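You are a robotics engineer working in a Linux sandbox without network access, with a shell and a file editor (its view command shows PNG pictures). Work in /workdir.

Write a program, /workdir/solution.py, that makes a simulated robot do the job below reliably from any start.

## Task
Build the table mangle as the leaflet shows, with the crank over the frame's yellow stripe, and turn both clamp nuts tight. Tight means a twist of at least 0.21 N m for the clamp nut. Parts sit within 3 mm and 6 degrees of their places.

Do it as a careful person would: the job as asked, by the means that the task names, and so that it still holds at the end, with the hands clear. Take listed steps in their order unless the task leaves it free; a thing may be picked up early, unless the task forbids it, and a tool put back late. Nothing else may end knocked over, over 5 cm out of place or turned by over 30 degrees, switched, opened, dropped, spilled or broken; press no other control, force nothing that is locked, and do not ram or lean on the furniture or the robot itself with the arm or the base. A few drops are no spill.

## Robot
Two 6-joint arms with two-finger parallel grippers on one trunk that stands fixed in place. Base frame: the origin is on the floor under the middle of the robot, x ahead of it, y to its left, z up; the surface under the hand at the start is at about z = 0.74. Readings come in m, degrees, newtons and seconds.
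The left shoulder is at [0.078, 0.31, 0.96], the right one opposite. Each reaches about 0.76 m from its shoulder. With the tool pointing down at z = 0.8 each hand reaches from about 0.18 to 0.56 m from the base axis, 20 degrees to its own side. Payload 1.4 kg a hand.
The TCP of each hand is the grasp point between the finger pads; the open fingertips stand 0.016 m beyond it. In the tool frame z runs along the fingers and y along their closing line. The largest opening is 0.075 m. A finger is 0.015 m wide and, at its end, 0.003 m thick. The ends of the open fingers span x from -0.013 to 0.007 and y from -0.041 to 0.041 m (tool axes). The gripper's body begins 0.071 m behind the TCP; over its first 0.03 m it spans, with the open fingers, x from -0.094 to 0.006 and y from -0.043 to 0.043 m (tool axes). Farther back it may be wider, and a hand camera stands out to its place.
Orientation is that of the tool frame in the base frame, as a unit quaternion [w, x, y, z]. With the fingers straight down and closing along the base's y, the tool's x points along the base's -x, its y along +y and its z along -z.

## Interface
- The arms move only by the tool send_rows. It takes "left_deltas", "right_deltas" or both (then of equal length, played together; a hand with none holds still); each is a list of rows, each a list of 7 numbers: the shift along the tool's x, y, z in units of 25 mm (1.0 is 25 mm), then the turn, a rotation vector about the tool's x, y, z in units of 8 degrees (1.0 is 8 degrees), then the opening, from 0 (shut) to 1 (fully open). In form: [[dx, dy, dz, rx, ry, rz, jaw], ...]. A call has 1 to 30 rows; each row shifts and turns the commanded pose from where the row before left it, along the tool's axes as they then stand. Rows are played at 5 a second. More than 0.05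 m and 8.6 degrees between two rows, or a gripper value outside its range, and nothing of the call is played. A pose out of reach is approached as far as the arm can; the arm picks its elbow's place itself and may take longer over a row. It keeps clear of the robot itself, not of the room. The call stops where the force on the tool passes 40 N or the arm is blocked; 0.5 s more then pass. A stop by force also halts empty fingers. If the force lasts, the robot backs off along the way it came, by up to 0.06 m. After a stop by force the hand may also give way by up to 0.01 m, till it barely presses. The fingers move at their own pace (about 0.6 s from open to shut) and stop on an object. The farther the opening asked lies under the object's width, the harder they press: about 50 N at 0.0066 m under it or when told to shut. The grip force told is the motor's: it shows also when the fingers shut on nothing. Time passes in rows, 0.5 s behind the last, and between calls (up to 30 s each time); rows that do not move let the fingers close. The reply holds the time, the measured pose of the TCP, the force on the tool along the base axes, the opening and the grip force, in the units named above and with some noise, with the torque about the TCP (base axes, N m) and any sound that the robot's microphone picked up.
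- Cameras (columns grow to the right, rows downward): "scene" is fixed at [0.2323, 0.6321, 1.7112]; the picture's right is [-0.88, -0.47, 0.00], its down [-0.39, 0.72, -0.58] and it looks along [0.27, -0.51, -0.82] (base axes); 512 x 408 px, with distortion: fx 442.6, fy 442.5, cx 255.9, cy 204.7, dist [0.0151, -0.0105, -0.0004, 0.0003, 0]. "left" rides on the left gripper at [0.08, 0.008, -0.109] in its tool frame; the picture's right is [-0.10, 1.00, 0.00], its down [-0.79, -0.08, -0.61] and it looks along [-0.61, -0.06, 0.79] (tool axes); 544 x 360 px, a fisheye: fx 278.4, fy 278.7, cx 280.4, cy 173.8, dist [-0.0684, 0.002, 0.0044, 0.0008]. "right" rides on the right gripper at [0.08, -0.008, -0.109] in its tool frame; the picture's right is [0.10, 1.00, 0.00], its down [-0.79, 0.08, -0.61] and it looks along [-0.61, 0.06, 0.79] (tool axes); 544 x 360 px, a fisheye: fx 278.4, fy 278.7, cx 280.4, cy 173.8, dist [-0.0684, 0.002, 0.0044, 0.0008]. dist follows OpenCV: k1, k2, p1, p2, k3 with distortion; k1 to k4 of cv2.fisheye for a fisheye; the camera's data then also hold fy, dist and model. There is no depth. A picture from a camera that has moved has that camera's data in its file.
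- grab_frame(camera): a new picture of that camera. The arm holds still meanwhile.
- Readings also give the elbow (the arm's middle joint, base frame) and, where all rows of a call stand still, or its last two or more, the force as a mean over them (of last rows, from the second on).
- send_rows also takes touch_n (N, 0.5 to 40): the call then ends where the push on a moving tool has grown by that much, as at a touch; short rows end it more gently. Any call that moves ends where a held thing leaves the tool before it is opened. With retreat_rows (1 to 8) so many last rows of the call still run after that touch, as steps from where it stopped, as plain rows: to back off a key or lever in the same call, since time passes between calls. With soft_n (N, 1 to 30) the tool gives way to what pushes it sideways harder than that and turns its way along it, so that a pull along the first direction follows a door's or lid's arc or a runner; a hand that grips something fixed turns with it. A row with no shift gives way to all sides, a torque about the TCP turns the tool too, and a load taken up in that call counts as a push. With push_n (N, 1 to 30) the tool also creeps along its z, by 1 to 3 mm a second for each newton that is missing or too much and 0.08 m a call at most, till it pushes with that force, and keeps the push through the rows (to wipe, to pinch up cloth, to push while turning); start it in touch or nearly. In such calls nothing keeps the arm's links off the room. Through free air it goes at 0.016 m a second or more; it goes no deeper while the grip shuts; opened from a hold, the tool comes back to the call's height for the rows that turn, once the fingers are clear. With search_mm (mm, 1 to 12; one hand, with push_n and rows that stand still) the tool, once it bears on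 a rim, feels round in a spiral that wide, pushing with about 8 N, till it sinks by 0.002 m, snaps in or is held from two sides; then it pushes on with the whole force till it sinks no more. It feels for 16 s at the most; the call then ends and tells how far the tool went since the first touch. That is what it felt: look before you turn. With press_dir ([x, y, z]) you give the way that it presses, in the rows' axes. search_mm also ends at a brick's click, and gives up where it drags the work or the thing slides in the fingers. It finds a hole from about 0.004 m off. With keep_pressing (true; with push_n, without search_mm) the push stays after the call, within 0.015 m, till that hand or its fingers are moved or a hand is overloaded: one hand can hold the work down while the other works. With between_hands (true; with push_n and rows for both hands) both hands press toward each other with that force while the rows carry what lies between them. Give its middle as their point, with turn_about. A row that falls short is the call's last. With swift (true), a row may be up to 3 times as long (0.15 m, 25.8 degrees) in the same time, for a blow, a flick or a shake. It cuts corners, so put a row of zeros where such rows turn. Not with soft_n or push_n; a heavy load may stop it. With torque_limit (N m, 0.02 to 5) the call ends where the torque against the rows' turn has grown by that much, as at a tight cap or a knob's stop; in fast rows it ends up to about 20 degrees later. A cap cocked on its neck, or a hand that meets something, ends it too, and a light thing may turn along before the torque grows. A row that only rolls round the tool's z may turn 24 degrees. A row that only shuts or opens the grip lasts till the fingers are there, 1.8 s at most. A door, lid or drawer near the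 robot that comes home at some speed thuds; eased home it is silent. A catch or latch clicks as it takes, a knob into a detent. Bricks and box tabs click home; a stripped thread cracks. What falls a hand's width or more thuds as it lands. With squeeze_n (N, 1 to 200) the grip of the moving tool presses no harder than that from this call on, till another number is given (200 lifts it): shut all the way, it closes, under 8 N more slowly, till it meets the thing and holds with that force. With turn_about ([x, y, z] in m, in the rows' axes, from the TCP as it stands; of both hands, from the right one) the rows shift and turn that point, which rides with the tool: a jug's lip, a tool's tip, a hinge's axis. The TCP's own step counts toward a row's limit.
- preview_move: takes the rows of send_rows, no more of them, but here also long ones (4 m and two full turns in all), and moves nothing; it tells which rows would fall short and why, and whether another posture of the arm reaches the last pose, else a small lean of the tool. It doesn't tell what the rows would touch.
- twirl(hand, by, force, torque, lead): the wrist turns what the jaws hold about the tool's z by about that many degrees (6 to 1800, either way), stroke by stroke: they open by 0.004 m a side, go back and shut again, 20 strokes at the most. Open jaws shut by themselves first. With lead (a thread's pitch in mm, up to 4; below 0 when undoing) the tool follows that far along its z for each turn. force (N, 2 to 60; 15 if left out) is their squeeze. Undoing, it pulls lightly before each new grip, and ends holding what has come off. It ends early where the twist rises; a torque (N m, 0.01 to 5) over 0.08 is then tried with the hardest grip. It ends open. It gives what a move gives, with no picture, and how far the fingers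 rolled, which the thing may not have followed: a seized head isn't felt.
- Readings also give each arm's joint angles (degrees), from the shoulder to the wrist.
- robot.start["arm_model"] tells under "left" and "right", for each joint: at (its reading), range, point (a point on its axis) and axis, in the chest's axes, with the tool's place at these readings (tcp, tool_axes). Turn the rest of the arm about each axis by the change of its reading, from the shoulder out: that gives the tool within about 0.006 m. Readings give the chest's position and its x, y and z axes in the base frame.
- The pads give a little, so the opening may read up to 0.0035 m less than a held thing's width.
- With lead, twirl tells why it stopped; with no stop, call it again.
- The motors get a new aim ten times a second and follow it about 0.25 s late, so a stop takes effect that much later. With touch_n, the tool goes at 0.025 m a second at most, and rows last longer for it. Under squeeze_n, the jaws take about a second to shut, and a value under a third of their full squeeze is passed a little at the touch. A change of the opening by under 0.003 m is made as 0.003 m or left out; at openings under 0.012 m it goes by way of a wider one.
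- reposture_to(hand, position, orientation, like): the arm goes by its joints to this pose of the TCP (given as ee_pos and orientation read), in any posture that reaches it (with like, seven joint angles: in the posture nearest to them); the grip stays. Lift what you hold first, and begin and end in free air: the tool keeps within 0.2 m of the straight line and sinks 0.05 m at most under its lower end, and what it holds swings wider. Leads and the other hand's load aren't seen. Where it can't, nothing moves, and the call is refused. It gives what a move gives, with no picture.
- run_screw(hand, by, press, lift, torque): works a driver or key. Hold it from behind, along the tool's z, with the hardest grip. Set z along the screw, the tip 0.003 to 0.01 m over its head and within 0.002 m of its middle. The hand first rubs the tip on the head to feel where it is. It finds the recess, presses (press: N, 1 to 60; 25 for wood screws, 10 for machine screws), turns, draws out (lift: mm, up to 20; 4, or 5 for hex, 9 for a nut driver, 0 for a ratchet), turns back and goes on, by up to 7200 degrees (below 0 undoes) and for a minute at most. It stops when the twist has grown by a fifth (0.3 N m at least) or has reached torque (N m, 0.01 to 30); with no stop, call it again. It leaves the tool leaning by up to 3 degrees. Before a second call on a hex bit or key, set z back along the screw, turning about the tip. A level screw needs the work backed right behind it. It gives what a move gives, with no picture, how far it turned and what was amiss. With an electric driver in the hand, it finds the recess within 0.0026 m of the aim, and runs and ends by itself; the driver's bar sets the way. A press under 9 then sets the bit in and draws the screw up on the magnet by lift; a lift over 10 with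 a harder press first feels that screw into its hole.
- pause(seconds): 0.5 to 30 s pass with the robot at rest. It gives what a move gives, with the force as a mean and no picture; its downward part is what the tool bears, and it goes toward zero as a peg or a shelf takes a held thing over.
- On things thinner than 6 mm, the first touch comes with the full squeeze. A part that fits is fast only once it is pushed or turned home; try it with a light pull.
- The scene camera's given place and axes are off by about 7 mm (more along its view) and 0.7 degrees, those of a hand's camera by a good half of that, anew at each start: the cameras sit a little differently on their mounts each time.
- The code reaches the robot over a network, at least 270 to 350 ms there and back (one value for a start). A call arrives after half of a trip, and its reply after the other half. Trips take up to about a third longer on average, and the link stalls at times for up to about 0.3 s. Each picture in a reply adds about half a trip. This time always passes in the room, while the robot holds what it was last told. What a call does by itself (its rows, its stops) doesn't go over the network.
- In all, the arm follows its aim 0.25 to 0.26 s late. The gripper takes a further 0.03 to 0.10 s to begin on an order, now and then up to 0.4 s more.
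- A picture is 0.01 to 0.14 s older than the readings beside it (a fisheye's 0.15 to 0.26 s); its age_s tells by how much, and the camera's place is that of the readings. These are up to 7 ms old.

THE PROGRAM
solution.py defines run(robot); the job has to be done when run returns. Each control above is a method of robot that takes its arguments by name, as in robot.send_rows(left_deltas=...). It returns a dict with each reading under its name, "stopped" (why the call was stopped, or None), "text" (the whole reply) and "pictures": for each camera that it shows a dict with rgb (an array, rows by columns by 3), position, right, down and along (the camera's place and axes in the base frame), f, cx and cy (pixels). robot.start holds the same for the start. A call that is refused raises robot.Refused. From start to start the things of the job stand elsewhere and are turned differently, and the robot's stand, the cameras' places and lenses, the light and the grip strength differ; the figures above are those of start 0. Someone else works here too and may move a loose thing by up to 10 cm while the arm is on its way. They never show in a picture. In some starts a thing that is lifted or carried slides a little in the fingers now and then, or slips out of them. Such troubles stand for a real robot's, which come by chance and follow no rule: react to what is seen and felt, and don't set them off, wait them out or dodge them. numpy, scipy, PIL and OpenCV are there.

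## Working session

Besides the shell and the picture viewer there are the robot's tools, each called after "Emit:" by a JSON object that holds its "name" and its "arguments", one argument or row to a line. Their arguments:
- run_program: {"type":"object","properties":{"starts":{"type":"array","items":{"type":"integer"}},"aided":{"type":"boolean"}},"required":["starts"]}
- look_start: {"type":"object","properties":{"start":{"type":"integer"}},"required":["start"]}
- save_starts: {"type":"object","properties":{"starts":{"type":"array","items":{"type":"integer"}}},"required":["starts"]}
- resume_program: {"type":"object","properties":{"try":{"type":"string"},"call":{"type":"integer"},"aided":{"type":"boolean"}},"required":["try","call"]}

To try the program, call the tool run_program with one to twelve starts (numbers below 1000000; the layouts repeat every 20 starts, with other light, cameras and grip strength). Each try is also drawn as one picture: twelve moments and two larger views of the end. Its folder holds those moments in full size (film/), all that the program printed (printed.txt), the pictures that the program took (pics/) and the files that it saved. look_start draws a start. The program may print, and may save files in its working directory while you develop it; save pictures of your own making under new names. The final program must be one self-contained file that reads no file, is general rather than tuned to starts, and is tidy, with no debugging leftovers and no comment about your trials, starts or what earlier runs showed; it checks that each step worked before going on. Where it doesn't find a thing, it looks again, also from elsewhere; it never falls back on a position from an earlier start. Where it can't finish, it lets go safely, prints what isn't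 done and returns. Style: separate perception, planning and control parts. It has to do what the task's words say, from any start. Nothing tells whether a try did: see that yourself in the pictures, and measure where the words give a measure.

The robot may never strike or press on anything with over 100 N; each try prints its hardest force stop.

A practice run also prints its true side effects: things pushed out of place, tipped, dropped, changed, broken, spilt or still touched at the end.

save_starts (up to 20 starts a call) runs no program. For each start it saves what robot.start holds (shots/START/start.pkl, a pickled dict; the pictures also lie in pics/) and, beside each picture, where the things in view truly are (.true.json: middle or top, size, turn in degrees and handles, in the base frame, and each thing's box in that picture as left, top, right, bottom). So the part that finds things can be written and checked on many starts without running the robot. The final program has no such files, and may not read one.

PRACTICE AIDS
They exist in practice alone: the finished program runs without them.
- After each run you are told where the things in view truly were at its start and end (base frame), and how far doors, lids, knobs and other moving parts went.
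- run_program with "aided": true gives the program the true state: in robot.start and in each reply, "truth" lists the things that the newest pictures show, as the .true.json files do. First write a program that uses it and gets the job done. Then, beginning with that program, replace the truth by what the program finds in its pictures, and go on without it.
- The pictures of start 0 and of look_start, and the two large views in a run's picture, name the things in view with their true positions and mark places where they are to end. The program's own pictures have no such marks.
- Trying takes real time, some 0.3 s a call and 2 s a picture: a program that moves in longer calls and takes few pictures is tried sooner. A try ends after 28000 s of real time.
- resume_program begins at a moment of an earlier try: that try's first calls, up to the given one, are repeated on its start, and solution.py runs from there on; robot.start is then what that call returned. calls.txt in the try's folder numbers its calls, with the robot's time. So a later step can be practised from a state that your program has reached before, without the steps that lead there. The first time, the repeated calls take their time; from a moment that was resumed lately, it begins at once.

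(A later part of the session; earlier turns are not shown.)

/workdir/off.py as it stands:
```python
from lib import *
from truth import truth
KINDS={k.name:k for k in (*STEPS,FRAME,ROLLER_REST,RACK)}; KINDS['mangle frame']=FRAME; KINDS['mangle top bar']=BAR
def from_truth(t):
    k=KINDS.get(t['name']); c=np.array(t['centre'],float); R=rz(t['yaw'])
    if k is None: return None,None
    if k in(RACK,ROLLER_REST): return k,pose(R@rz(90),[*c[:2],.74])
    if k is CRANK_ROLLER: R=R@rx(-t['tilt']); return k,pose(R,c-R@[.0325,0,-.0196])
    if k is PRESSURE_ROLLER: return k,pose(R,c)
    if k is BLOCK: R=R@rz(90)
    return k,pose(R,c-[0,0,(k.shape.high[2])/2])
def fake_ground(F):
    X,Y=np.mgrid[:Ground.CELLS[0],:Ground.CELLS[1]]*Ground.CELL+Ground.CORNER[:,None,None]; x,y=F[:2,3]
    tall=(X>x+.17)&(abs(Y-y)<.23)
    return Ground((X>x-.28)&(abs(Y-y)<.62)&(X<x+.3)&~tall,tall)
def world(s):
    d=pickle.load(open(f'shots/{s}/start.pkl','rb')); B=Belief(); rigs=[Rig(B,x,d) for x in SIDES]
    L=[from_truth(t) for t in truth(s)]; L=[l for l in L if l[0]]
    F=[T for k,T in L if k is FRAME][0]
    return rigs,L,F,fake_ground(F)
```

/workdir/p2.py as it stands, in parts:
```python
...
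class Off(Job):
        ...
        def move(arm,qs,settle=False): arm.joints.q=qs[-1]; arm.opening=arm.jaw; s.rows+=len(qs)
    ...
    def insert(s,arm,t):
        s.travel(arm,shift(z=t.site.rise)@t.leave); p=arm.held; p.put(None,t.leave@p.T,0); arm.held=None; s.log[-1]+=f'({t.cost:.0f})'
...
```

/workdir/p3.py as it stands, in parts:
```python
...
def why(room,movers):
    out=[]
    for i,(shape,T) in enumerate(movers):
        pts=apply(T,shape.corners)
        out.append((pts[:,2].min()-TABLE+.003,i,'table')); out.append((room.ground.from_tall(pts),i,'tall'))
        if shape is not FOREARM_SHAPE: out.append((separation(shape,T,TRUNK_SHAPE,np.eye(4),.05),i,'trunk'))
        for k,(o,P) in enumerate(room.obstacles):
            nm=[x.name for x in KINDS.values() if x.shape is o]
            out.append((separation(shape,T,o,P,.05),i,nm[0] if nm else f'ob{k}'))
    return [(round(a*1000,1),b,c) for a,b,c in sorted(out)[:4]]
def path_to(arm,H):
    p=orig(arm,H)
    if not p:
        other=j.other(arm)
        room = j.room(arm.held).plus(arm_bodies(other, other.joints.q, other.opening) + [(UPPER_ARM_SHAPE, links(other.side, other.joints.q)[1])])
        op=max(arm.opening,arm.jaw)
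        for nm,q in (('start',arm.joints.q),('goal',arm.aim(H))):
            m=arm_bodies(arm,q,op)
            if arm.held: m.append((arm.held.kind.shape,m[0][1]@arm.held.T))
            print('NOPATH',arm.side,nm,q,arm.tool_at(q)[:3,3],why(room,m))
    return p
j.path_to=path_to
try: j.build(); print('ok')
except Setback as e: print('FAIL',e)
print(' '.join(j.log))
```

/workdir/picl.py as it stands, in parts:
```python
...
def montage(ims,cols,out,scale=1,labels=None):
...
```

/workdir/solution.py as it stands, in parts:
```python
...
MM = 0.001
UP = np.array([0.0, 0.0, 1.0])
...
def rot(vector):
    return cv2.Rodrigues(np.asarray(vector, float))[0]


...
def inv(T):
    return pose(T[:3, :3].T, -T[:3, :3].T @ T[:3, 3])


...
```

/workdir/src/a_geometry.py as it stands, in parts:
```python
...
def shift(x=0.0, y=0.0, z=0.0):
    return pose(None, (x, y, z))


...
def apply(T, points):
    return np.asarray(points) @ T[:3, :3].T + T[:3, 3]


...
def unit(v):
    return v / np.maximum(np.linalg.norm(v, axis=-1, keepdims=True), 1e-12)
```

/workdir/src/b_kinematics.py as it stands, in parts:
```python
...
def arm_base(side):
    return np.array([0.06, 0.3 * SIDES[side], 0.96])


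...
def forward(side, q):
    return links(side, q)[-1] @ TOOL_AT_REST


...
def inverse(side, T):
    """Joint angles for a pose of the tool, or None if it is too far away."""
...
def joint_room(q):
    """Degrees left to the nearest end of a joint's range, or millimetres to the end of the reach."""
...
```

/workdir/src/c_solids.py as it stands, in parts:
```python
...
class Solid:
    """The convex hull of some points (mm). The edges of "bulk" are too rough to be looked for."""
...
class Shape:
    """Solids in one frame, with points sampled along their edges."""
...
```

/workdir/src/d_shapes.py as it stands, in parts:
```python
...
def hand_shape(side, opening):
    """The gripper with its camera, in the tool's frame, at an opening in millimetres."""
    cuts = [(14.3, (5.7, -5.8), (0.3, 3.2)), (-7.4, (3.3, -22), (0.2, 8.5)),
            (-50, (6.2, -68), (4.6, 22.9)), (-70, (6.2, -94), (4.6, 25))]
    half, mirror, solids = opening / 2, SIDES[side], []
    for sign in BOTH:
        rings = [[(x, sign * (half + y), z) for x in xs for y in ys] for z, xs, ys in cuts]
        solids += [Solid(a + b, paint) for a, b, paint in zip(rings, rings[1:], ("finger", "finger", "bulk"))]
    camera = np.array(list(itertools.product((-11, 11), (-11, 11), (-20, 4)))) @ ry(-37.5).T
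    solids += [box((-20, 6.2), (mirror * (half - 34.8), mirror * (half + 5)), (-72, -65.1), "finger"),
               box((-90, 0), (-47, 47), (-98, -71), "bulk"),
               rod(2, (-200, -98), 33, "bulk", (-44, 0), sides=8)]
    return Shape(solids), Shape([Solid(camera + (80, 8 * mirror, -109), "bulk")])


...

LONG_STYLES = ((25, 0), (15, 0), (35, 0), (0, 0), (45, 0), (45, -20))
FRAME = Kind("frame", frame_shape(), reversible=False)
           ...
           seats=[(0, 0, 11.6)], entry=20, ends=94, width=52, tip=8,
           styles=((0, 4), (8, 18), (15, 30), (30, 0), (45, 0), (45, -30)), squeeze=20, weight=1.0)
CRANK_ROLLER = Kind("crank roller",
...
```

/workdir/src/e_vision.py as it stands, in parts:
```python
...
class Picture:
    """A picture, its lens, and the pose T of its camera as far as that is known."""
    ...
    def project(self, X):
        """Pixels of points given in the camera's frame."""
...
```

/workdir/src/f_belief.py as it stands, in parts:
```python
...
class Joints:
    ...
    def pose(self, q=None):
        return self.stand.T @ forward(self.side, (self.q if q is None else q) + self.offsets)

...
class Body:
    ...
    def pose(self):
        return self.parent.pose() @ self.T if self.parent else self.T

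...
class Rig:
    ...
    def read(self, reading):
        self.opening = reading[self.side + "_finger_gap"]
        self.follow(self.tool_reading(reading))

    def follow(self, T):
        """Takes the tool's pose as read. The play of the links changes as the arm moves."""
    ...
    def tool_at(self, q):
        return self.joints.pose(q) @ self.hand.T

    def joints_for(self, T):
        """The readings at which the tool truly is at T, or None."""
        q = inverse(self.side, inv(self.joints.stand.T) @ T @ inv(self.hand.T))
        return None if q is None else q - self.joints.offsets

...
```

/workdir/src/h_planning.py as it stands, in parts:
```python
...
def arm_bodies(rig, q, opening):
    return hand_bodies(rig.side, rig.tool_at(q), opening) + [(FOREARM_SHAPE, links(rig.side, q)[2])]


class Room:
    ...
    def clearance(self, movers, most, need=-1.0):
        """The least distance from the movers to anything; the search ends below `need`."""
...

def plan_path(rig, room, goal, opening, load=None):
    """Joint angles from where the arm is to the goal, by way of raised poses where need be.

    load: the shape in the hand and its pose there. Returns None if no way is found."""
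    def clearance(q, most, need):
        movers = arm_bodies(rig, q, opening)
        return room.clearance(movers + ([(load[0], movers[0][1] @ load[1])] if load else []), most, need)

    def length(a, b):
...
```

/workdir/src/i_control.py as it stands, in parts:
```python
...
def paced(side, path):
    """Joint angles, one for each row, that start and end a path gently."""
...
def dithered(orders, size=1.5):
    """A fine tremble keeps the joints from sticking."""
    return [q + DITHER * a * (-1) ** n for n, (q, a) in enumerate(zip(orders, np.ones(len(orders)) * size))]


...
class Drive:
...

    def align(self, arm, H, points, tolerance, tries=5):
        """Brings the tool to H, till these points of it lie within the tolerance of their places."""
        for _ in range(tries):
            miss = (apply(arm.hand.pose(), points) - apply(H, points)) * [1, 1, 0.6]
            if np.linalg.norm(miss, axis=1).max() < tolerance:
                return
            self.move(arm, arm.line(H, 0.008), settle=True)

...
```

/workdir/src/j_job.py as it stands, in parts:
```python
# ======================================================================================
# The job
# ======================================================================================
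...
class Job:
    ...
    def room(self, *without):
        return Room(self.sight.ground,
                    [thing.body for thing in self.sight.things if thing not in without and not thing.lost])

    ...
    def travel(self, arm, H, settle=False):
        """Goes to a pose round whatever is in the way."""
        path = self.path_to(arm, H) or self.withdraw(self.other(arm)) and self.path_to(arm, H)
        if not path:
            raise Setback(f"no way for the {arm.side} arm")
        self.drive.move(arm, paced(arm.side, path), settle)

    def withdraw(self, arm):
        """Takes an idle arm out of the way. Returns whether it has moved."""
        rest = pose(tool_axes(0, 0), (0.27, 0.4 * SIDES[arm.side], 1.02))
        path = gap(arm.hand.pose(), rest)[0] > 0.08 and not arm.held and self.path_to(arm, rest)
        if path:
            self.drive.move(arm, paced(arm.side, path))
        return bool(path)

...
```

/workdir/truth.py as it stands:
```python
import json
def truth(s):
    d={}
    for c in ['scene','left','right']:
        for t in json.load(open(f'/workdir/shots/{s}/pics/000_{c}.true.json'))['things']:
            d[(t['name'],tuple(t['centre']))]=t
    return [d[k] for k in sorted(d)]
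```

```bash
cd /workdir; cat >> p3.py <<'E'
E
python - <<'E'
s=open('/workdir/p3.py').read()
s=s.replace("""            print('NOPATH',arm.side,nm,q,arm.tool_at(q)[:3,3],why(room,m))
""","""            print('NOPATH',arm.side,nm,q,arm.tool_at(q)[:3,3],why(room,m))
        for sh in np.linspace(0,1,9)[1:-1]:
            q=arm.joints.q+sh*(arm.aim(H)-arm.joints.q); m=arm_bodies(arm,q,op)
            if arm.held: m.append((arm.held.kind.shape,m[0][1]@arm.held.T))
            print('   ',arm.tool_at(q)[:3,3],why(room,m)[:2],room.clearance(m,.023,.022))
""").replace("round(a*1000,1)","round(float(a)*1000,1)")
open('/workdir/p3.py','w').write(s)
E
timeout 500 python p3.py 0 2>&1 | head -n 18 | cut -c1-300
```

```text
NOPATH right start [ 52.68   3.27 136.81   8.69 -34.22 -42.84] [ 0.31 -0.08  0.86] [(18.8, 0, 'frame'), (44.3, 1, 'trunk'), (45.4, 0, 'trunk'), (50.0, 0, 'bearing block')]
NOPATH right goal [-21.49   0.73  94.75  84.52   0.    21.49] [ 0.27 -0.4   1.02] [(50.0, 0, 'bearing block'), (50.0, 0, 'bearing block'), (50.0, 0, 'clamp nut'), (50.0, 0, 'clamp nut')]
    [ 0.34 -0.12  0.87] [(-2.1, 0, 'frame'), (50.0, 0, 'bearing block')] -0.0021377894160238397
    [ 0.35 -0.17  0.89] [(27.7, 0, 'frame'), (50.0, 0, 'bearing block')] 0.023
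    [ 0.36 -0.21  0.9 ] [(50.0, 0, 'bearing block'), (50.0, 0, 'bearing block')] 0.023
    [ 0.36 -0.26  0.92] [(50.0, 0, 'bearing block'), (50.0, 0, 'bearing block')] 0.023
    [ 0.34 -0.3   0.95] [(50.0, 0, 'bearing block'), (50.0, 0, 'bearing block')] 0.023
    [ 0.33 -0.34  0.97] [(50.0, 0, 'bearing block'), (50.0, 0, 'bearing block')] 0.023
    [ 0.3  -0.38  0.99] [(50.0, 0, 'bearing block'), (50.0, 0, 'bearing block')] 0.023
NOPATH left start [18.16 61.03 53.77 35.25  1.92  3.32] [0.61 0.48 0.81] [(32.6, 3, 'roller rest'), (34.3, 3, 'pressure roller'), (48.0, 3, 'table'), (48.5, 0, 'roller rest')]
NOPATH left goal [-34.4   33.04 107.92  20.97 -24.37 -51.67] [0.38 0.04 0.79] [(4.4, 1, 'frame'), (8.6, 3, 'frame'), (14.6, 0, 'ob14'), (15.2, 0, 'frame')]
    [0.61 0.41 0.81] [(-0.2, 3, 'pressure roller'), (10.6, 0, 'pressure roller')] 0.010571517880759638
    [0.6  0.34 0.8 ] [(-3.7, 3, 'pressure roller'), (-0.8, 3, 'crank roller')] 0.004619595835858595
    [0.58 0.28 0.8 ] [(-6.6, 3, 'crank roller'), (1.5, 0, 'crank roller')] 0.0015136598426663738
    [0.56 0.21 0.8 ] [(-2.5, 3, 'crank roller'), (15.1, 3, 'roller rest')] -0.0025368829923251915
    [0.52 0.16 0.8 ] [(14.7, 0, 'frame'), (21.5, 3, 'crank roller')] 0.014715335925623976
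    [0.48 0.11 0.8 ] [(3.1, 3, 'frame'), (7.2, 0, 'frame')] 0.007162455263246751
    [0.43 0.07 0.79] [(-8.7, 3, 'frame'), (11.2, 0, 'frame')] 0.011198108216209368
```

```bash
cd /workdir; python - <<'E'
s=open('src/h_planning.py').read()
old=s[s.index("def plan_path("):s.index("# ======================================================================================\n# Planning: which hand")]
new='''FREE = 0.02
Path = collections.namedtuple("Path", "out across into spare")


def way_out(rig, q, clearance):
    """The roomiest straight line from q into free air: its joint angles and least clearance."""
    H, at_first = rig.tool_at(q), clearance(q, FREE + 2 * MM, -1)
    if at_first > FREE + MM:
        return [q], FREE
    behind, inward = unit((H[:3, 0] - H[:3, 2]) * [1, 1, 0]), unit((arm_base(rig.side) - H[:3, 3]) * [1, 1, 0])
    best, least = (math.inf, None, None), min(at_first - MM, 4 * MM)
    for direction in (UP, -H[:3, 2], behind, behind + UP, 0.3 * inward + UP, inward + UP, UP - 0.3 * inward):
        qs, spares = [q], [at_first]
        while len(qs) < 26 and spares[-1] >= least:
            qs.append(rig.joints_for(shift(*0.008 * len(qs) * unit(direction)) @ H))
            cost = np.sum(1 / (np.maximum(spares, 0) + 3 * MM) ** 2)
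            if joint_room(qs[-1]) < 2 or cost > best[0]:
                break
            spares.append(clearance(qs[-1], FREE + 2 * MM, least))
            if spares[-1] > FREE + MM:
                best = (cost, qs, min(spares))
                break
    return best[1:]


def way_across(rig, start, goal, clearance):
    """Joint angles that join two poses in free air, by way of raised poses where need be."""
    def length(a, b):
        return np.linalg.norm((a - b) * [8, 8, 8, 4, 4, 3]) * MM

    def passable(a, b):
        shares = np.linspace(0, 1, int(length(a, b) / 0.015) + 3)[1:-1]
        return all(clearance(a + share * (b - a), FREE, FREE - 2 * MM) >= FREE - 2 * MM
                   for share in shares[np.argsort(np.arange(len(shares)) % 5, kind="stable")])

    random, nodes, known = np.random.default_rng(0), [start, goal], {}
    for batch in (0, 16, 30, 60, 100):
        for _ in range(batch):
            share = np.clip(random.uniform(-0.3, 1.3), 0, 1)
            T = forward(rig.side, start + share * (goal - start) + random.normal(size=6) * [5, 0, 0, 0, 4, 8] * batch / 30)
            inward = unit((arm_base(rig.side) - T[:3, 3]) * [1, 1, 0])
            lean = rot(np.cross(UP, inward) * random.uniform(0, 0.4) * random.integers(2))
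            place = T[:3, 3] + inward * random.uniform(-0.02, 0.12) + UP * random.uniform(0, 1.08 - min(T[2, 3], 1.04))
            q = inverse(rig.side, pose(lean @ T[:3, :3], place))
            if joint_room(q) > 4 and clearance(q, 1.3 * FREE, 1.2 * FREE) >= 1.2 * FREE:
                nodes.append(q)
        cost = np.array([[length(a, b) ** 1.1 + 0.03 if known.get((i, j), True) else 0
                          for j, b in enumerate(nodes)] for i, a in enumerate(nodes)])
        for _ in range(6 * len(nodes)):
            before = dijkstra(cost, indices=0, return_predecessors=True)[1]
            if before[1] < 0:
                break
            way = [1]
            while way[0] != 0:
                way.insert(0, before[way[0]])
            for i, j in zip(way, way[1:]):
                if (i, j) not in known:
                    known[i, j] = known[j, i] = passable(nodes[i], nodes[j])
                if not known[i, j]:
                    cost[i, j] = cost[j, i] = 0
                    break
            else:
                return [nodes[i] for i in way]
    return None


def plan_path(rig, room, goal, opening, load=None):
    """A way from where the arm is to the goal, or None. load: a shape and its pose in the hand."""
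    def clearance(q, most, need):
        movers = arm_bodies(rig, q, opening)
        return room.clearance(movers + ([(load[0], movers[0][1] @ load[1])] if load else []), most, need)

    (out, _), (into, spare) = way_out(rig, rig.joints.q, clearance), way_out(rig, goal, clearance)
    across = out and into and way_across(rig, out[-1], into[-1], clearance)
    return across and Path(out[1:], across, into[-2::-1], spare)


'''
open('src/h_planning.py','w').write(s.replace(old,new))
s=open('src/j_job.py').read()
s=s.replace("        self.drive.move(arm, paced(arm.side, path), settle)\n","        self.drive.follow(arm, path, settle)\n").replace("            self.drive.move(arm, paced(arm.side, path))\n","            self.drive.follow(arm, path)\n")
open('src/j_job.py','w').write(s)
s=open('src/i_control.py').read()
s=s.replace('''    def align(self''','''    def follow(self, arm, path, settle=False):
        """Goes along a path, and steadies the arm before a narrow end of it."""
        qs = dithered(path.out, 1.0) + paced(arm.side, path.across)
        if path.spare < 0.012:
            self.move(arm, qs, settle=True)
            qs = []
        self.move(arm, qs + dithered(path.into, 1.0), settle)

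    def align(self''')
open('src/i_control.py','w').write(s)
E
(timeout 560 python p2.py 0 1 2 3 4 5 6 7 8 9 2>&1 | tail -n 12 | cut -c1-600) & (timeout 560 python p2.py 10 11 12 13 14 15 16 17 18 19 2>&1 | tail -n 12 | cut -c1-600); wait
```

```text
10 FAIL no way for the left arm 4s 258 l:bloc15>T r:nut15>T r:bloc15>T l:nut15>T PULL2[0.4  0.01]-90 l:pan0
11 FAIL no way for the left arm 5s 290 r:nut15>T l:bloc15>T r:spri15>T l:spri15>T l:nut15>T PULL2[ 0.39 -0.  ]-90 l:pan0
12 FAIL no way for the left arm 4s 145 r:spri15>T r:nut15>T r:bloc15>T PULL2[ 0.39 -0.05]-90 l:pan8
13 ok 7s 897 r:bloc15>T l:nut15>T r:nut15>T r:spri15>T r:spri45>T PULL2[0.38 0.01]-90 l:pan30(2) l:cran35(2) l:pres25(1) r:bloc15(1) l:bloc15(1) r:spri15(1) l:spri15(1) r:boar20(1) r:boar20(1) r:bar25(1) l:nut15(1) r:nut15(1)
14 FAIL no way for the left arm 5s 367 l:bloc15>T r:nut15>T l:spri15>T l:bloc15>T r:spri15>T r:nut15>T PULL2[ 0.39 -0.  ]-90 l:pan0
15 ok 9s 1020 r:spri15>T l:bloc15>T r:nut15>T l:nut15>T r:bloc15>T PULL1[0.5  0.09]-163 PULL1[0.4  0.12]-118 PULL2[0.38 0.04]-97 l:pan30(2) l:cran35(2) l:pres25(1) l:bloc15(1) r:bloc15(1) r:spri15(1) l:spri30(1) r:boar20(1) r:boar20(2) r:bar25(2) r:nut15(1) l:nut15(1)
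16 ok 7s 859 r:bloc15>T l:spri15>T l:bloc15>T l:nut15>T r:spri15>T PULL2[0.39 0.01]-90 l:pan30(2) l:cran35(3) l:pres25(1) r:bloc15(1) l:bloc15(1) l:spri15(1) r:spri15(1) r:boar20(1) r:boar20(1) r:bar25(1) l:nut15(1) r:nut30(1)
17 ok 7s 891 l:nut15>T l:spri15>T r:nut15>T r:bloc15>T l:bloc15>T PULL2[ 0.43 -0.  ]-90 l:pan30(3) l:cran35(2) l:pres25(1) r:bloc15(1) l:bloc15(1) r:spri15(1) l:spri15(1) r:boar20(2) r:boar20(1) r:bar35(2) l:nut15(1) r:nut30(1)
18 ok 7s 820 r:nut15>T l:nut15>T l:bloc15>T l:spri45>T l:bloc30>T PULL2[ 0.44 -0.  ]-90 l:pan30(4) l:cran35(2) l:pres25(1) l:bloc45(3) l:bloc15(1) l:spri15(1) r:spri30(1) r:boar20(1) r:boar30(2) r:bar35(2) r:nut30(1) l:nut15(1)
19 FAIL no place for a rubber spring 3s 240 l:bloc15>T r:nut15>T r:bloc15>T l:nut15>T r:spri15>T
0 ok 9s 851 r:nut15>T l:bloc15>T l:nut15>T l:spri15>T r:spri15>T PULL2[0.38 0.03]-90 l:pan30(2) l:cran35(2) l:pres25(1) l:bloc30(2) l:bloc15(1) l:spri15(1) r:spri15(1) r:boar20(1) r:boar20(1) r:bar25(1) r:nut15(1) l:nut15(1)
1 FAIL no way for the left arm 5s 386 r:spri15>T l:bloc30>T l:nut15>T r:nut30>T l:bloc15>T l:spri15>T PULL2[0.45 0.03]-90 l:pan45>T l:pan8
2 ok 8s 916 l:bloc15>T l:spri15>T r:spri15>T l:bloc15>T r:nut15>T PULL2[ 0.41 -0.  ]-90 l:pan30(2) l:cran35(2) l:pres25(1) l:bloc15(1) r:bloc45(4) l:spri15(1) r:spri15(1) r:boar20(1) r:boar20(1) r:bar25(1) r:nut30(1) r:nut15(1)
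3 ok 7s 909 l:bloc15>T l:bloc15>T l:spri15>T l:nut15>T r:nut15>T PULL2[0.4  0.01]-90 l:pan30(2) l:cran35(2) l:pres46(5) r:bloc45(2) l:bloc15(1) l:spri15(1) r:spri45(2) r:boar20(1) r:boar20(1) r:bar25(1) l:nut15(1) r:nut30(1)
4 FAIL no way for the left arm 2s 173 r:bloc15>T l:bloc15>T PULL2[ 0.39 -0.  ]-90
5 FAIL no way for the left arm 4s 230 l:bloc15>T r:nut15>T r:nut15>T r:bloc15>T r:spri15>T PULL2[ 0.39 -0.  ]-90 l:pan8
6 ok 7s 860 r:spri15>T l:bloc15>T r:spri15>T r:bloc15>T l:nut15>T r:nut15>T PULL2[0.38 0.01]-90 l:pan30(2) l:cran35(2) l:pres25(1) l:bloc15(1) r:bloc15(1) r:spri30(2) r:spri15(1) r:boar20(1) r:boar20(1) r:bar25(1) l:nut15(1) r:nut15(1)
7 FAIL no way for the left arm 4s 289 l:bloc15>T r:spri15>T r:bloc15>T r:nut15>T l:spri15>T PULL2[ 0.4  -0.02]-90 l:pan0
8 ok 8s 973 l:bloc0>T r:bloc15>T l:nut15>T l:spri15>T PULL2[ 0.39 -0.  ]90 l:pan30(2) l:cran0>T l:cran35(2) l:pres25(1) l:bloc15(1) r:bloc15(1) l:spri30(1) l:spri15(1) r:boar20(1) r:boar20(1) r:bar25(1) l:nut45(2) l:nut15(1)
9 ok 8s 859 l:nut30>T l:spri15>T l:nut15>T l:bloc15>T PULL2[ 0.39 -0.05]-90 l:pan30(2) l:cran35(2) l:pres25(1) r:bloc15(2) l:bloc15(1) l:spri15(1) r:spri15(1) r:boar20(1) r:boar20(1) r:bar25(1) l:nut45(2) l:nut15(1)
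```

```bash
cd /workdir; for s in 10 12 4 1; do timeout 500 python p3.py $s 2>&1 | grep -v '^  ' | head -n 4 | cut -c1-300; done
```

```text
NOPATH left start [26.44 55.57 62.07 62.36  0.   84.56] [0.51 0.47 0.81] [(28.7, 3, 'roller rest'), (33.6, 3, 'pressure roller'), (48.0, 3, 'table'), (50.0, 0, 'bearing block')]
NOPATH left goal [-44.32  54.9   67.35  57.75   0.   -45.68] [0.4  0.01 0.79] [(3.5, 0, 'frame'), (5.6, 1, 'frame'), (8.6, 3, 'frame'), (31.0, 3, 'table')]
FAIL no way for the left arm
l:bloc15>T r:nut15>T r:bloc15>T l:nut15>T PULL2[0.4  0.01]-90 l:pan0
NOPATH left start [ 19.76  29.41 107.07  38.28   6.05  48.96] [0.4  0.41 0.81] [(48.0, 3, 'table'), (50.0, 0, 'bearing block'), (50.0, 0, 'bearing block'), (50.0, 0, 'clamp nut')]
NOPATH left goal [-49.11  60.49  55.51  57.94  -5.23 -40.62] [ 0.39 -0.06  0.79] [(1.6, 0, 'frame'), (2.8, 1, 'frame'), (8.6, 3, 'frame'), (31.0, 3, 'table')]
FAIL no way for the left arm
r:spri15>T r:nut15>T r:bloc15>T PULL2[ 0.39 -0.05]-90 l:pan8
NOPATH right start [-21.49   0.73  94.75  84.52   0.    21.49] [ 0.27 -0.4   1.02] [(50.0, 0, 'bearing block'), (50.0, 0, 'bearing block'), (50.0, 0, 'clamp nut'), (50.0, 0, 'clamp nut')]
NOPATH right goal [ 49.54  45.76  74.18  27.62 -33.09 -40.66] [0.47 0.07 0.86] [(-36.9, 2, 'ob17'), (18.8, 0, 'frame'), (37.7, 2, 'ob15'), (43.4, 0, 'ob17')]
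NOPATH right start [ 66.56  38.16  86.    34.15 -40.45 -58.49] [0.32 0.11 0.86] [(-30.0, 2, 'ob17'), (18.8, 0, 'frame'), (25.8, 2, 'ob18'), (26.3, 0, 'ob17')]
NOPATH right goal [-21.49   0.73  94.75  84.52   0.    21.49] [ 0.27 -0.4   1.02] [(50.0, 0, 'bearing block'), (50.0, 0, 'bearing block'), (50.0, 0, 'clamp nut'), (50.0, 0, 'clamp nut')]
NOPATH left start [34.58 60.07 52.35 63.02  6.58 55.16] [0.48 0.57 0.81] [(33.3, 3, 'bearing block'), (36.2, 3, 'clamp nut'), (38.7, 0, 'clamp nut'), (48.0, 3, 'table')]
NOPATH left goal [-38.12  58.37  59.56  57.11  -6.29 -51.61] [0.45 0.01 0.79] [(1.6, 0, 'frame'), (2.8, 1, 'frame'), (8.6, 3, 'frame'), (31.0, 3, 'table')]
FAIL no way for the left arm
r:spri15>T l:bloc30>T l:nut15>T r:nut30>T l:bloc15>T l:spri15>T PULL2[0.45 0.03]-90 l:pan45>T l:pan8
```

```bash
cd /workdir; ls -t v | head -40; ls runs; ls runs/012_start5/film runs/012_start5/pics | head -40
```

```text
o2.txt
o1.txt
a.png
a2.png
a1.png
board.png
bar.png
nut.png
spring.png
block.png
b.png
c.png
002_start1
003_start12
004_start12
005_start0
006_start14
006_start16
006_start5
006_start8
007_start16
008_start14
009_start5
010_start14
010_start5
011_start14
011_start5
012_start5
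runs/012_start5/film:
00_0s.png
01_27s.png
02_56s.png
03_74s.png
04_98s.png
05_134s.png
06_175s.png
07_224s.png
08_284s.png
09_335s.png
10_417s.png
11_500s.png

runs/012_start5/pics:
000_left.json
000_left.png
000_right.json
000_right.png
000_scene.json
000_scene.png
```

```bash
cd /workdir; python - <<'E'
from picl import *
import pickle
ims=[]
for s in (0,2,3,6,9,13):
    im=np.array(Image.open(f'shots/{s}/pics/000_scene.png').convert('RGB'))
    d=pickle.load(open(f'shots/{s}/start.pkl','rb'))
    import lib
    P=lib.Picture(d['pictures']['scene'])
    for side in('left','right'):
        c=P.project(lib.apply(lib.inv(P.T),np.array(d[side+'_ee_pos'])+[0,0,.09]))
        x,y=map(int,c)
        if 50<x<460 and 40<y<370:
            ims.append((255*(im[max(0,y-60):y+60,max(0,x-60):x+60]/255.)**.5).astype('u1'))
montage(ims[:8],4,'v/a.png',3)
E
```

```text
(no output)
```

View /workdir/v/a.png

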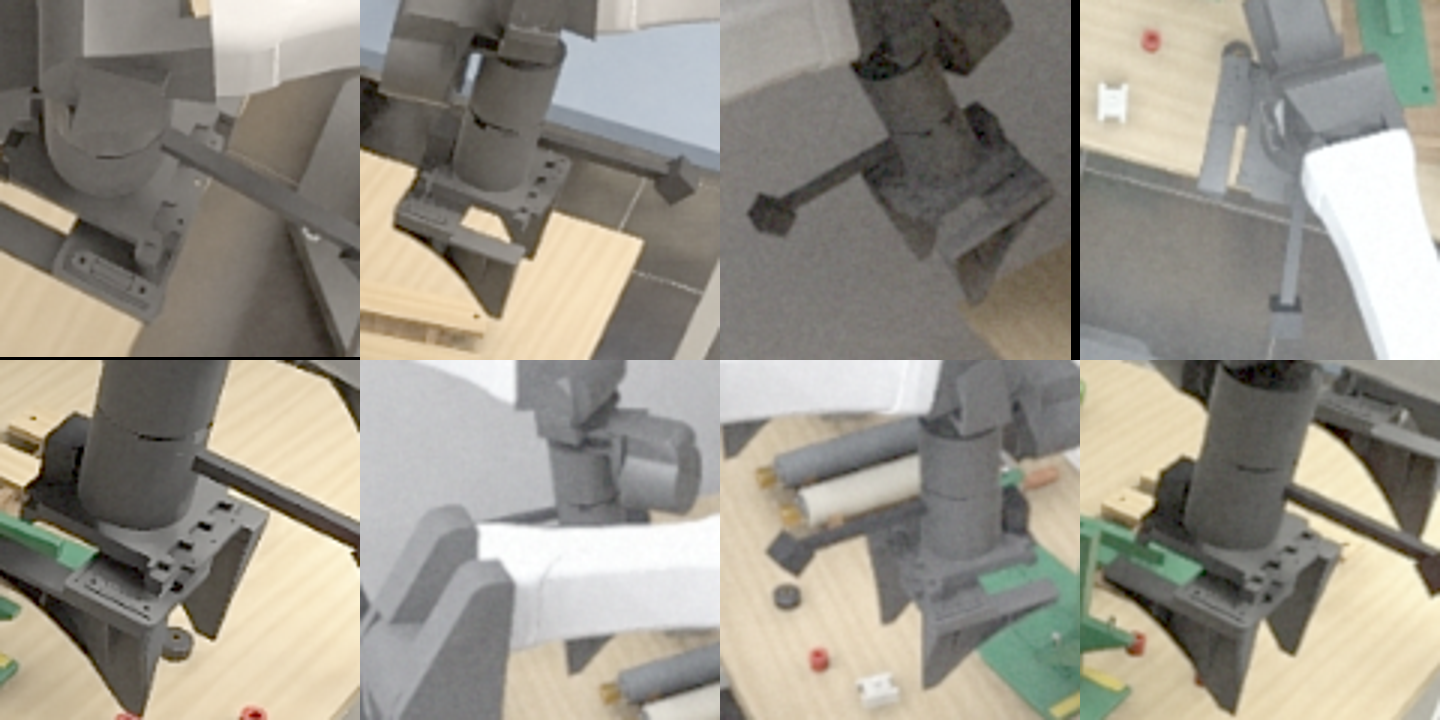

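```bash
cd /workdir; python - <<'E'
s=open('src/d_shapes.py').read()
s=s.replace('''    return Shape(solids), Shape([Solid(camera + (80, 8 * mirror, -109), "bulk")])''','''    strut = box((-20, 80), (3 * mirror, 13 * mirror), (-120, -110), "bulk")
    return Shape(solids), Shape([Solid(camera + (80, 8 * mirror, -109), "bulk"), strut])''')
s=s.replace('''LONG_STYLES = ((25, 0), (15, 0), (35, 0), (0, 0), (45, 0), (45, -20))''','''LONG_STYLES = ((0, 3), (10, 0), (20, 0), (8, 18), (30, 0), (45, 0), (45, -20))''')
s=s.replace("styles=((0, 4), (8, 18)","styles=((0, 3), (8, 18)")
open('src/d_shapes.py','w').write(s)
s=open('src/h_planning.py').read()
s=s.replace('''    for direction in (UP, -H[:3, 2], behind, behind + UP, 0.3 * inward + UP, inward + UP, UP - 0.3 * inward):''','''    for direction in (UP, -H[:3, 2], behind, behind + UP, 0.3 * inward + UP, inward + UP, UP - 0.3 * inward,
                      0.4 * UP + H[:3, 1], 0.4 * UP - H[:3, 1]):''')
open('src/h_planning.py','w').write(s)
E
cat > p2all.sh <<'E'
(timeout 560 python p2.py 0 1 2 3 4 5 6 7 8 9 2>&1 | tail -n 12 | cut -c1-600) > v/o1.txt & (timeout 560 python p2.py 10 11 12 13 14 15 16 17 18 19 2>&1 | tail -n 12 | cut -c1-600) > v/o2.txt; wait; cat v/o1.txt v/o2.txt
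E
bash p2all.sh
```

```text
/workdir/p2.py:14: RuntimeWarning: invalid value encountered in arccos
  s.log.append(arm.side[0]+':'+part.kind.name.split()[-1 if 'roller' not in part.kind.name else 0][:4]+f'{np.degrees(np.arccos(-H[2,2])):.0f}')
0 ok 8s 830 r:nut15>T l:bloc15>T l:nut15>T l:spri15>T r:spri15>T PULL2[0.38 0.03]-90 l:pan30(3) l:crannan(3) l:pres20(2) l:bloc30(2) l:bloc15(1) l:spri15(1) r:spri15(1) r:boar20(1) r:boar20(1) r:bar30(2) r:nut15(1) l:nut15(1)
1 ok 10s 999 r:spri15>T l:bloc30>T l:nut15>T r:nut30>T l:bloc15>T l:spri15>T PULL2[0.45 0.03]-90 l:pan45>T l:pan8(2) l:cran8(4) l:pres10(3) l:bloc15(1) l:bloc45(3) r:spri30(1) l:spri15(1) r:boar20(1) r:boar30(3) r:bar45(3) l:nut15(1) r:nut30(1)
2 ok 8s 915 l:bloc15>T l:spri15>T r:spri15>T l:bloc15>T r:nut15>T PULL2[ 0.41 -0.  ]-90 l:pan30(3) l:cran30(4) l:pres20(2) l:bloc15(1) r:bloc45(4) l:spri15(1) r:spri15(1) r:boar20(1) r:boar20(1) r:bar30(3) r:nut30(1) r:nut15(1)
3 ok 8s 909 l:bloc15>T l:bloc15>T l:spri15>T l:nut15>T r:nut15>T PULL2[0.4  0.01]-90 l:pan30(3) l:cran8(3) l:pres46(5) r:bloc45(2) l:bloc15(1) l:spri15(1) r:spri45(2) r:boar20(1) r:boar20(1) r:bar45(3) l:nut15(1) r:nut30(1)
4 FAIL no way for the left arm 3s 173 r:bloc15>T l:bloc15>T PULL2[ 0.39 -0.  ]-90
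5 ok 9s 827 l:bloc15>T r:nut15>T r:nut15>T r:bloc15>T r:spri15>T PULL2[ 0.39 -0.  ]-90 l:pan8(2) l:cran0(3) l:pres20(2) l:bloc15(1) r:bloc15(1) l:spri15(1) r:spri15(1) r:boar20(1) r:boar20(1) r:bar30(2) l:nut30(1) r:nut15(1)
6 ok 8s 863 r:spri15>T l:bloc15>T r:spri15>T r:bloc15>T l:nut15>T r:nut15>T PULL2[0.38 0.01]-90 l:pan30(3) l:cran0(2) l:pres20(2) l:bloc15(1) r:bloc15(1) r:spri30(2) r:spri15(1) r:boar20(1) r:boar20(1) r:bar30(2) l:nut15(1) r:nut15(1)
7 ok 8s 890 l:bloc15>T r:spri15>T r:bloc15>T r:nut15>T l:spri15>T PULL2[ 0.4  -0.02]-90 l:pan0(1) l:cran0(3) l:pres20(2) l:bloc15(1) r:bloc15(1) r:spri15(1) l:spri15(1) r:boar20(1) r:boar20(1) r:bar30(3) l:nut30(2) r:nut30(1)
8 ok 9s 980 l:bloc0>T r:bloc15>T l:nut15>T l:spri15>T PULL2[ 0.39 -0.  ]90 l:pan15(3) l:cran0>T l:cran0(4) l:pres10(2) l:bloc15(1) r:bloc15(1) l:spri30(1) l:spri15(1) r:boar20(1) r:boar20(1) r:bar30(2) l:nut45(2) l:nut15(1)
9 ok 8s 847 l:nut30>T l:spri15>T l:nut15>T l:bloc15>T PULL2[ 0.39 -0.05]-90 l:pan8(2) l:cran0(4) l:pres20(2) r:bloc15(2) l:bloc15(1) l:spri15(1) r:spri15(1) r:boar20(1) r:boar20(1) r:bar20(2) l:nut45(2) l:nut15(1)
10 ok 8s 848 l:bloc15>T r:nut15>T r:bloc15>T l:nut15>T PULL2[0.4  0.01]-90 l:pan0(2) l:cran0(3) l:pres10(2) l:bloc15(1) r:bloc15(1) r:spri15(1) l:spri45(2) r:boar20(1) r:boar20(1) r:bar30(3) r:nut15(1) l:nut15(1)
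11 ok 9s 830 r:nut15>T l:bloc15>T r:spri15>T l:spri15>T l:nut15>T PULL2[ 0.39 -0.  ]-90 l:pan0(2) l:cran0(3) l:pres20(2) l:bloc45(3) l:bloc15(1) r:spri15(1) l:spri15(1) r:boar20(1) r:boar20(1) r:bar30(2) r:nut15(1) l:nut15(1)
12 ok 9s 760 r:spri15>T r:nut15>T r:bloc15>T PULL2[ 0.39 -0.05]-90 l:pan8(2) l:cran0(3) l:pres20(2) l:bloc30(1) r:bloc15(1) l:spri15(1) r:spri15(1) r:boar20(1) r:boar20(1) r:bar20(2) l:nut30(1) r:nut30(1)
13 ok 8s 901 r:bloc15>T l:nut15>T r:nut15>T r:spri15>T r:spri45>T PULL2[0.38 0.01]-90 l:pan30(3) l:cran0(2) l:pres20(2) r:bloc15(1) l:bloc15(1) r:spri15(1) l:spri15(1) r:boar20(1) r:boar20(1) r:bar30(2) l:nut15(1) r:nut15(1)
14 ok 10s 952 l:bloc15>T r:nut15>T l:spri15>T l:bloc15>T r:spri15>T r:nut15>T PULL2[ 0.39 -0.  ]-90 l:pan0(1) l:cran0(3) l:pres10(2) l:bloc15(1) l:bloc45(3) l:spri15(1) r:spri15(1) r:boar20(1) r:boar20(1) r:bar30(3) r:nut15(1) r:nut30(1)
15 ok 11s 1013 r:spri15>T l:bloc15>T r:nut15>T l:nut15>T r:bloc15>T PULL1[0.5  0.09]-163 PULL1[0.4  0.12]-118 PULL2[0.38 0.04]-97 l:pan15(3) l:cran0(2) l:pres10(2) l:bloc15(1) r:bloc15(1) r:spri15(1) l:spri30(1) r:boar20(1) r:boar20(2) r:bar30(3) r:nut15(1) l:nut15(1)
16 ok 7s 859 r:bloc15>T l:spri15>T l:bloc15>T l:nut15>T r:spri15>T PULL2[0.39 0.01]-90 l:pan30(3) l:cran8(3) l:pres20(2) r:bloc15(1) l:bloc15(1) l:spri15(1) r:spri15(1) r:boar20(1) r:boar20(1) r:bar30(3) l:nut15(1) r:nut30(1)
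17 ok 8s 898 l:nut15>T l:spri15>T r:nut15>T r:bloc15>T l:bloc15>T PULL2[ 0.43 -0.  ]-90 l:pan30(3) l:cran30(4) l:pres10(3) r:bloc15(1) l:bloc15(1) r:spri15(1) l:spri15(1) r:boar20(2) r:boar20(1) r:bar45(3) l:nut15(1) r:nut30(1)
18 ok 7s 812 r:nut15>T l:nut15>T l:bloc15>T l:spri45>T l:bloc30>T PULL2[ 0.44 -0.  ]-90 l:pan30(4) l:cran30(4) l:pres30(3) l:bloc45(3) l:bloc15(1) l:spri15(1) r:spri30(1) r:boar20(1) r:boar30(2) r:bar45(3) r:nut30(1) l:nut15(1)
19 FAIL no place for a rubber spring 3s 240 l:bloc15>T r:nut15>T r:bloc15>T l:nut15>T r:spri15>T
```

```bash
cd /workdir; cat r2.py r7.py; ls old; cat runs/012_start5/calls.txt | head -5; tail -n 5 runs/012_start5/printed.txt | cut -c1-200
```

```text
from lib import *
FP={}
def calibrate(run,st,verbose=True):
    d=pickle.load(open(f'shots/{st}/start.pkl','rb')); P=[e for e in pics(run) if e['cam']!='scene']
    from truth import truth
    t=[x for x in truth(st) if x['name']=='mangle frame'][0]
    B=Belief(); R={s:Rig(B,s,d) for s in SIDES}; base=Body(B,None,np.eye(4),np.zeros((6,6)))
    F=Body(B,None,pose(rz(t['yaw']),[*t['centre'][:2],.74]),spread(np.array([.4,.4,.1]),np.array([.01,.01,.3]))); S=FRAME.shape
    out=[]
    for rep in range(2):
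      for i,e in enumerate(P):
        r=R[e['cam']]; pic=Picture(e['rep']['pictures'][e['cam']]); r.follow(pic.T@inv(r.mount)); t0=time.time()
        if rep==0 and i%4==0:
            T,J=r.hand.seen_from(r.camera); f=Fit(pic,r.shape,T,r.hand.doubt(r.camera),[]); B.learn(r.camera,r.hand,f)
        pic.own=[(r.shape,inv(r.camera.T))]
        T,J=F.seen_from(r.camera); f=Fit(pic,S,T,F.doubt(r.camera),pic.own)
        if f.score>.35 and f.count>25: B.learn(r.camera,F,f)
        if verbose and f.count: print(i,e['cam'],round(f.score,2),int(f.count),f.motion*[1e3,1e3,1e3,57,57,57],round(f.surprise,1),round(time.time()-t0,2))
        if rep: pic.T=r.camera.pose(); pic.frame=(S,inv(pic.T)@F.pose()); pic.sc=f.score; out.append(pic)
      verbose=False
    for r in R.values(): print(r.joints.offsets,unscrew(inv(r.mount)@r.camera.T)*[1e3,1e3,1e3,57,57,57])
    return out
if __name__=='__main__':
    V=calibrate('004_start12',12); pickle.dump(V,open('v004.pkl','wb'))
from lib import *
from truth import truth
V=pickle.load(open('v004.pkl','rb'))
def tp(t,z): return pose(rz(t['yaw']),[*t['centre'][:2],z])
T=truth(12)
def get(name): return [t for t in T if name in t['name']]
def views(shape,Ts,cov,idx=None,minsc=.3,minc=20):
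    out=[]
    for i,pic in enumerate(V):
        if idx is not None and i not in idx: continue
        for T0 in Ts:
            Tc=inv(pic.T)@T0
            if not pic.inside(pic.project(apply(Tc,shape.middle)),10) or Tc[2,3]<0: continue
            oth=pic.own+[pic.frame]
            f=Fit(pic,shape,Tc,cov,oth)
            if f.score>minsc and f.count>minc: out.append(dict(i=i,pic=pic,T0=f.T,cov=cov,others=oth,sc=f.score,n=f.count,d=np.linalg.norm(Tc[:3,3])))
    return out
def show(name,shape,vs,n=6,h=420,cols=3):
    ims=[]
    for v in vs[:n]:
        Tc=v.get('T',v['T0']); b=around(v['pic'],shape,Tc,8); b=np.clip(b,0,[544,360,544,360]); s=int(np.clip(round(h/max(b[3]-b[1],(b[2]-b[0])*.8)),2,9))
        for items in ([],[(shape,Tc)]): ims.append(draw(v['pic'],items,s,b,others=v['others'],r=14))
    H=max(i.shape[0] for i in ims); W=max(i.shape[1] for i in ims); cols=min(cols*2,len(ims)); rows=-(-len(ims)//cols); out=np.zeros((rows*H,cols*W,3),np.uint8)
    for k,im in enumerate(ims): out[k//cols*H:k//cols*H+im.shape[0],k%cols*W:k%cols*W+im.shape[1]]=im
    cv2.imwrite(f'v/{name}.png',out[...,::-1])
e1.py
e2.py
e3.py
e4.py
e5.py
e6.py
e7.py
e8.py
e9.py
1 3.1 s send_rows
2 6.1 s send_rows
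3 11.1 s send_rows
4 16.1 s send_rows
5 21.1 s send_rows
```

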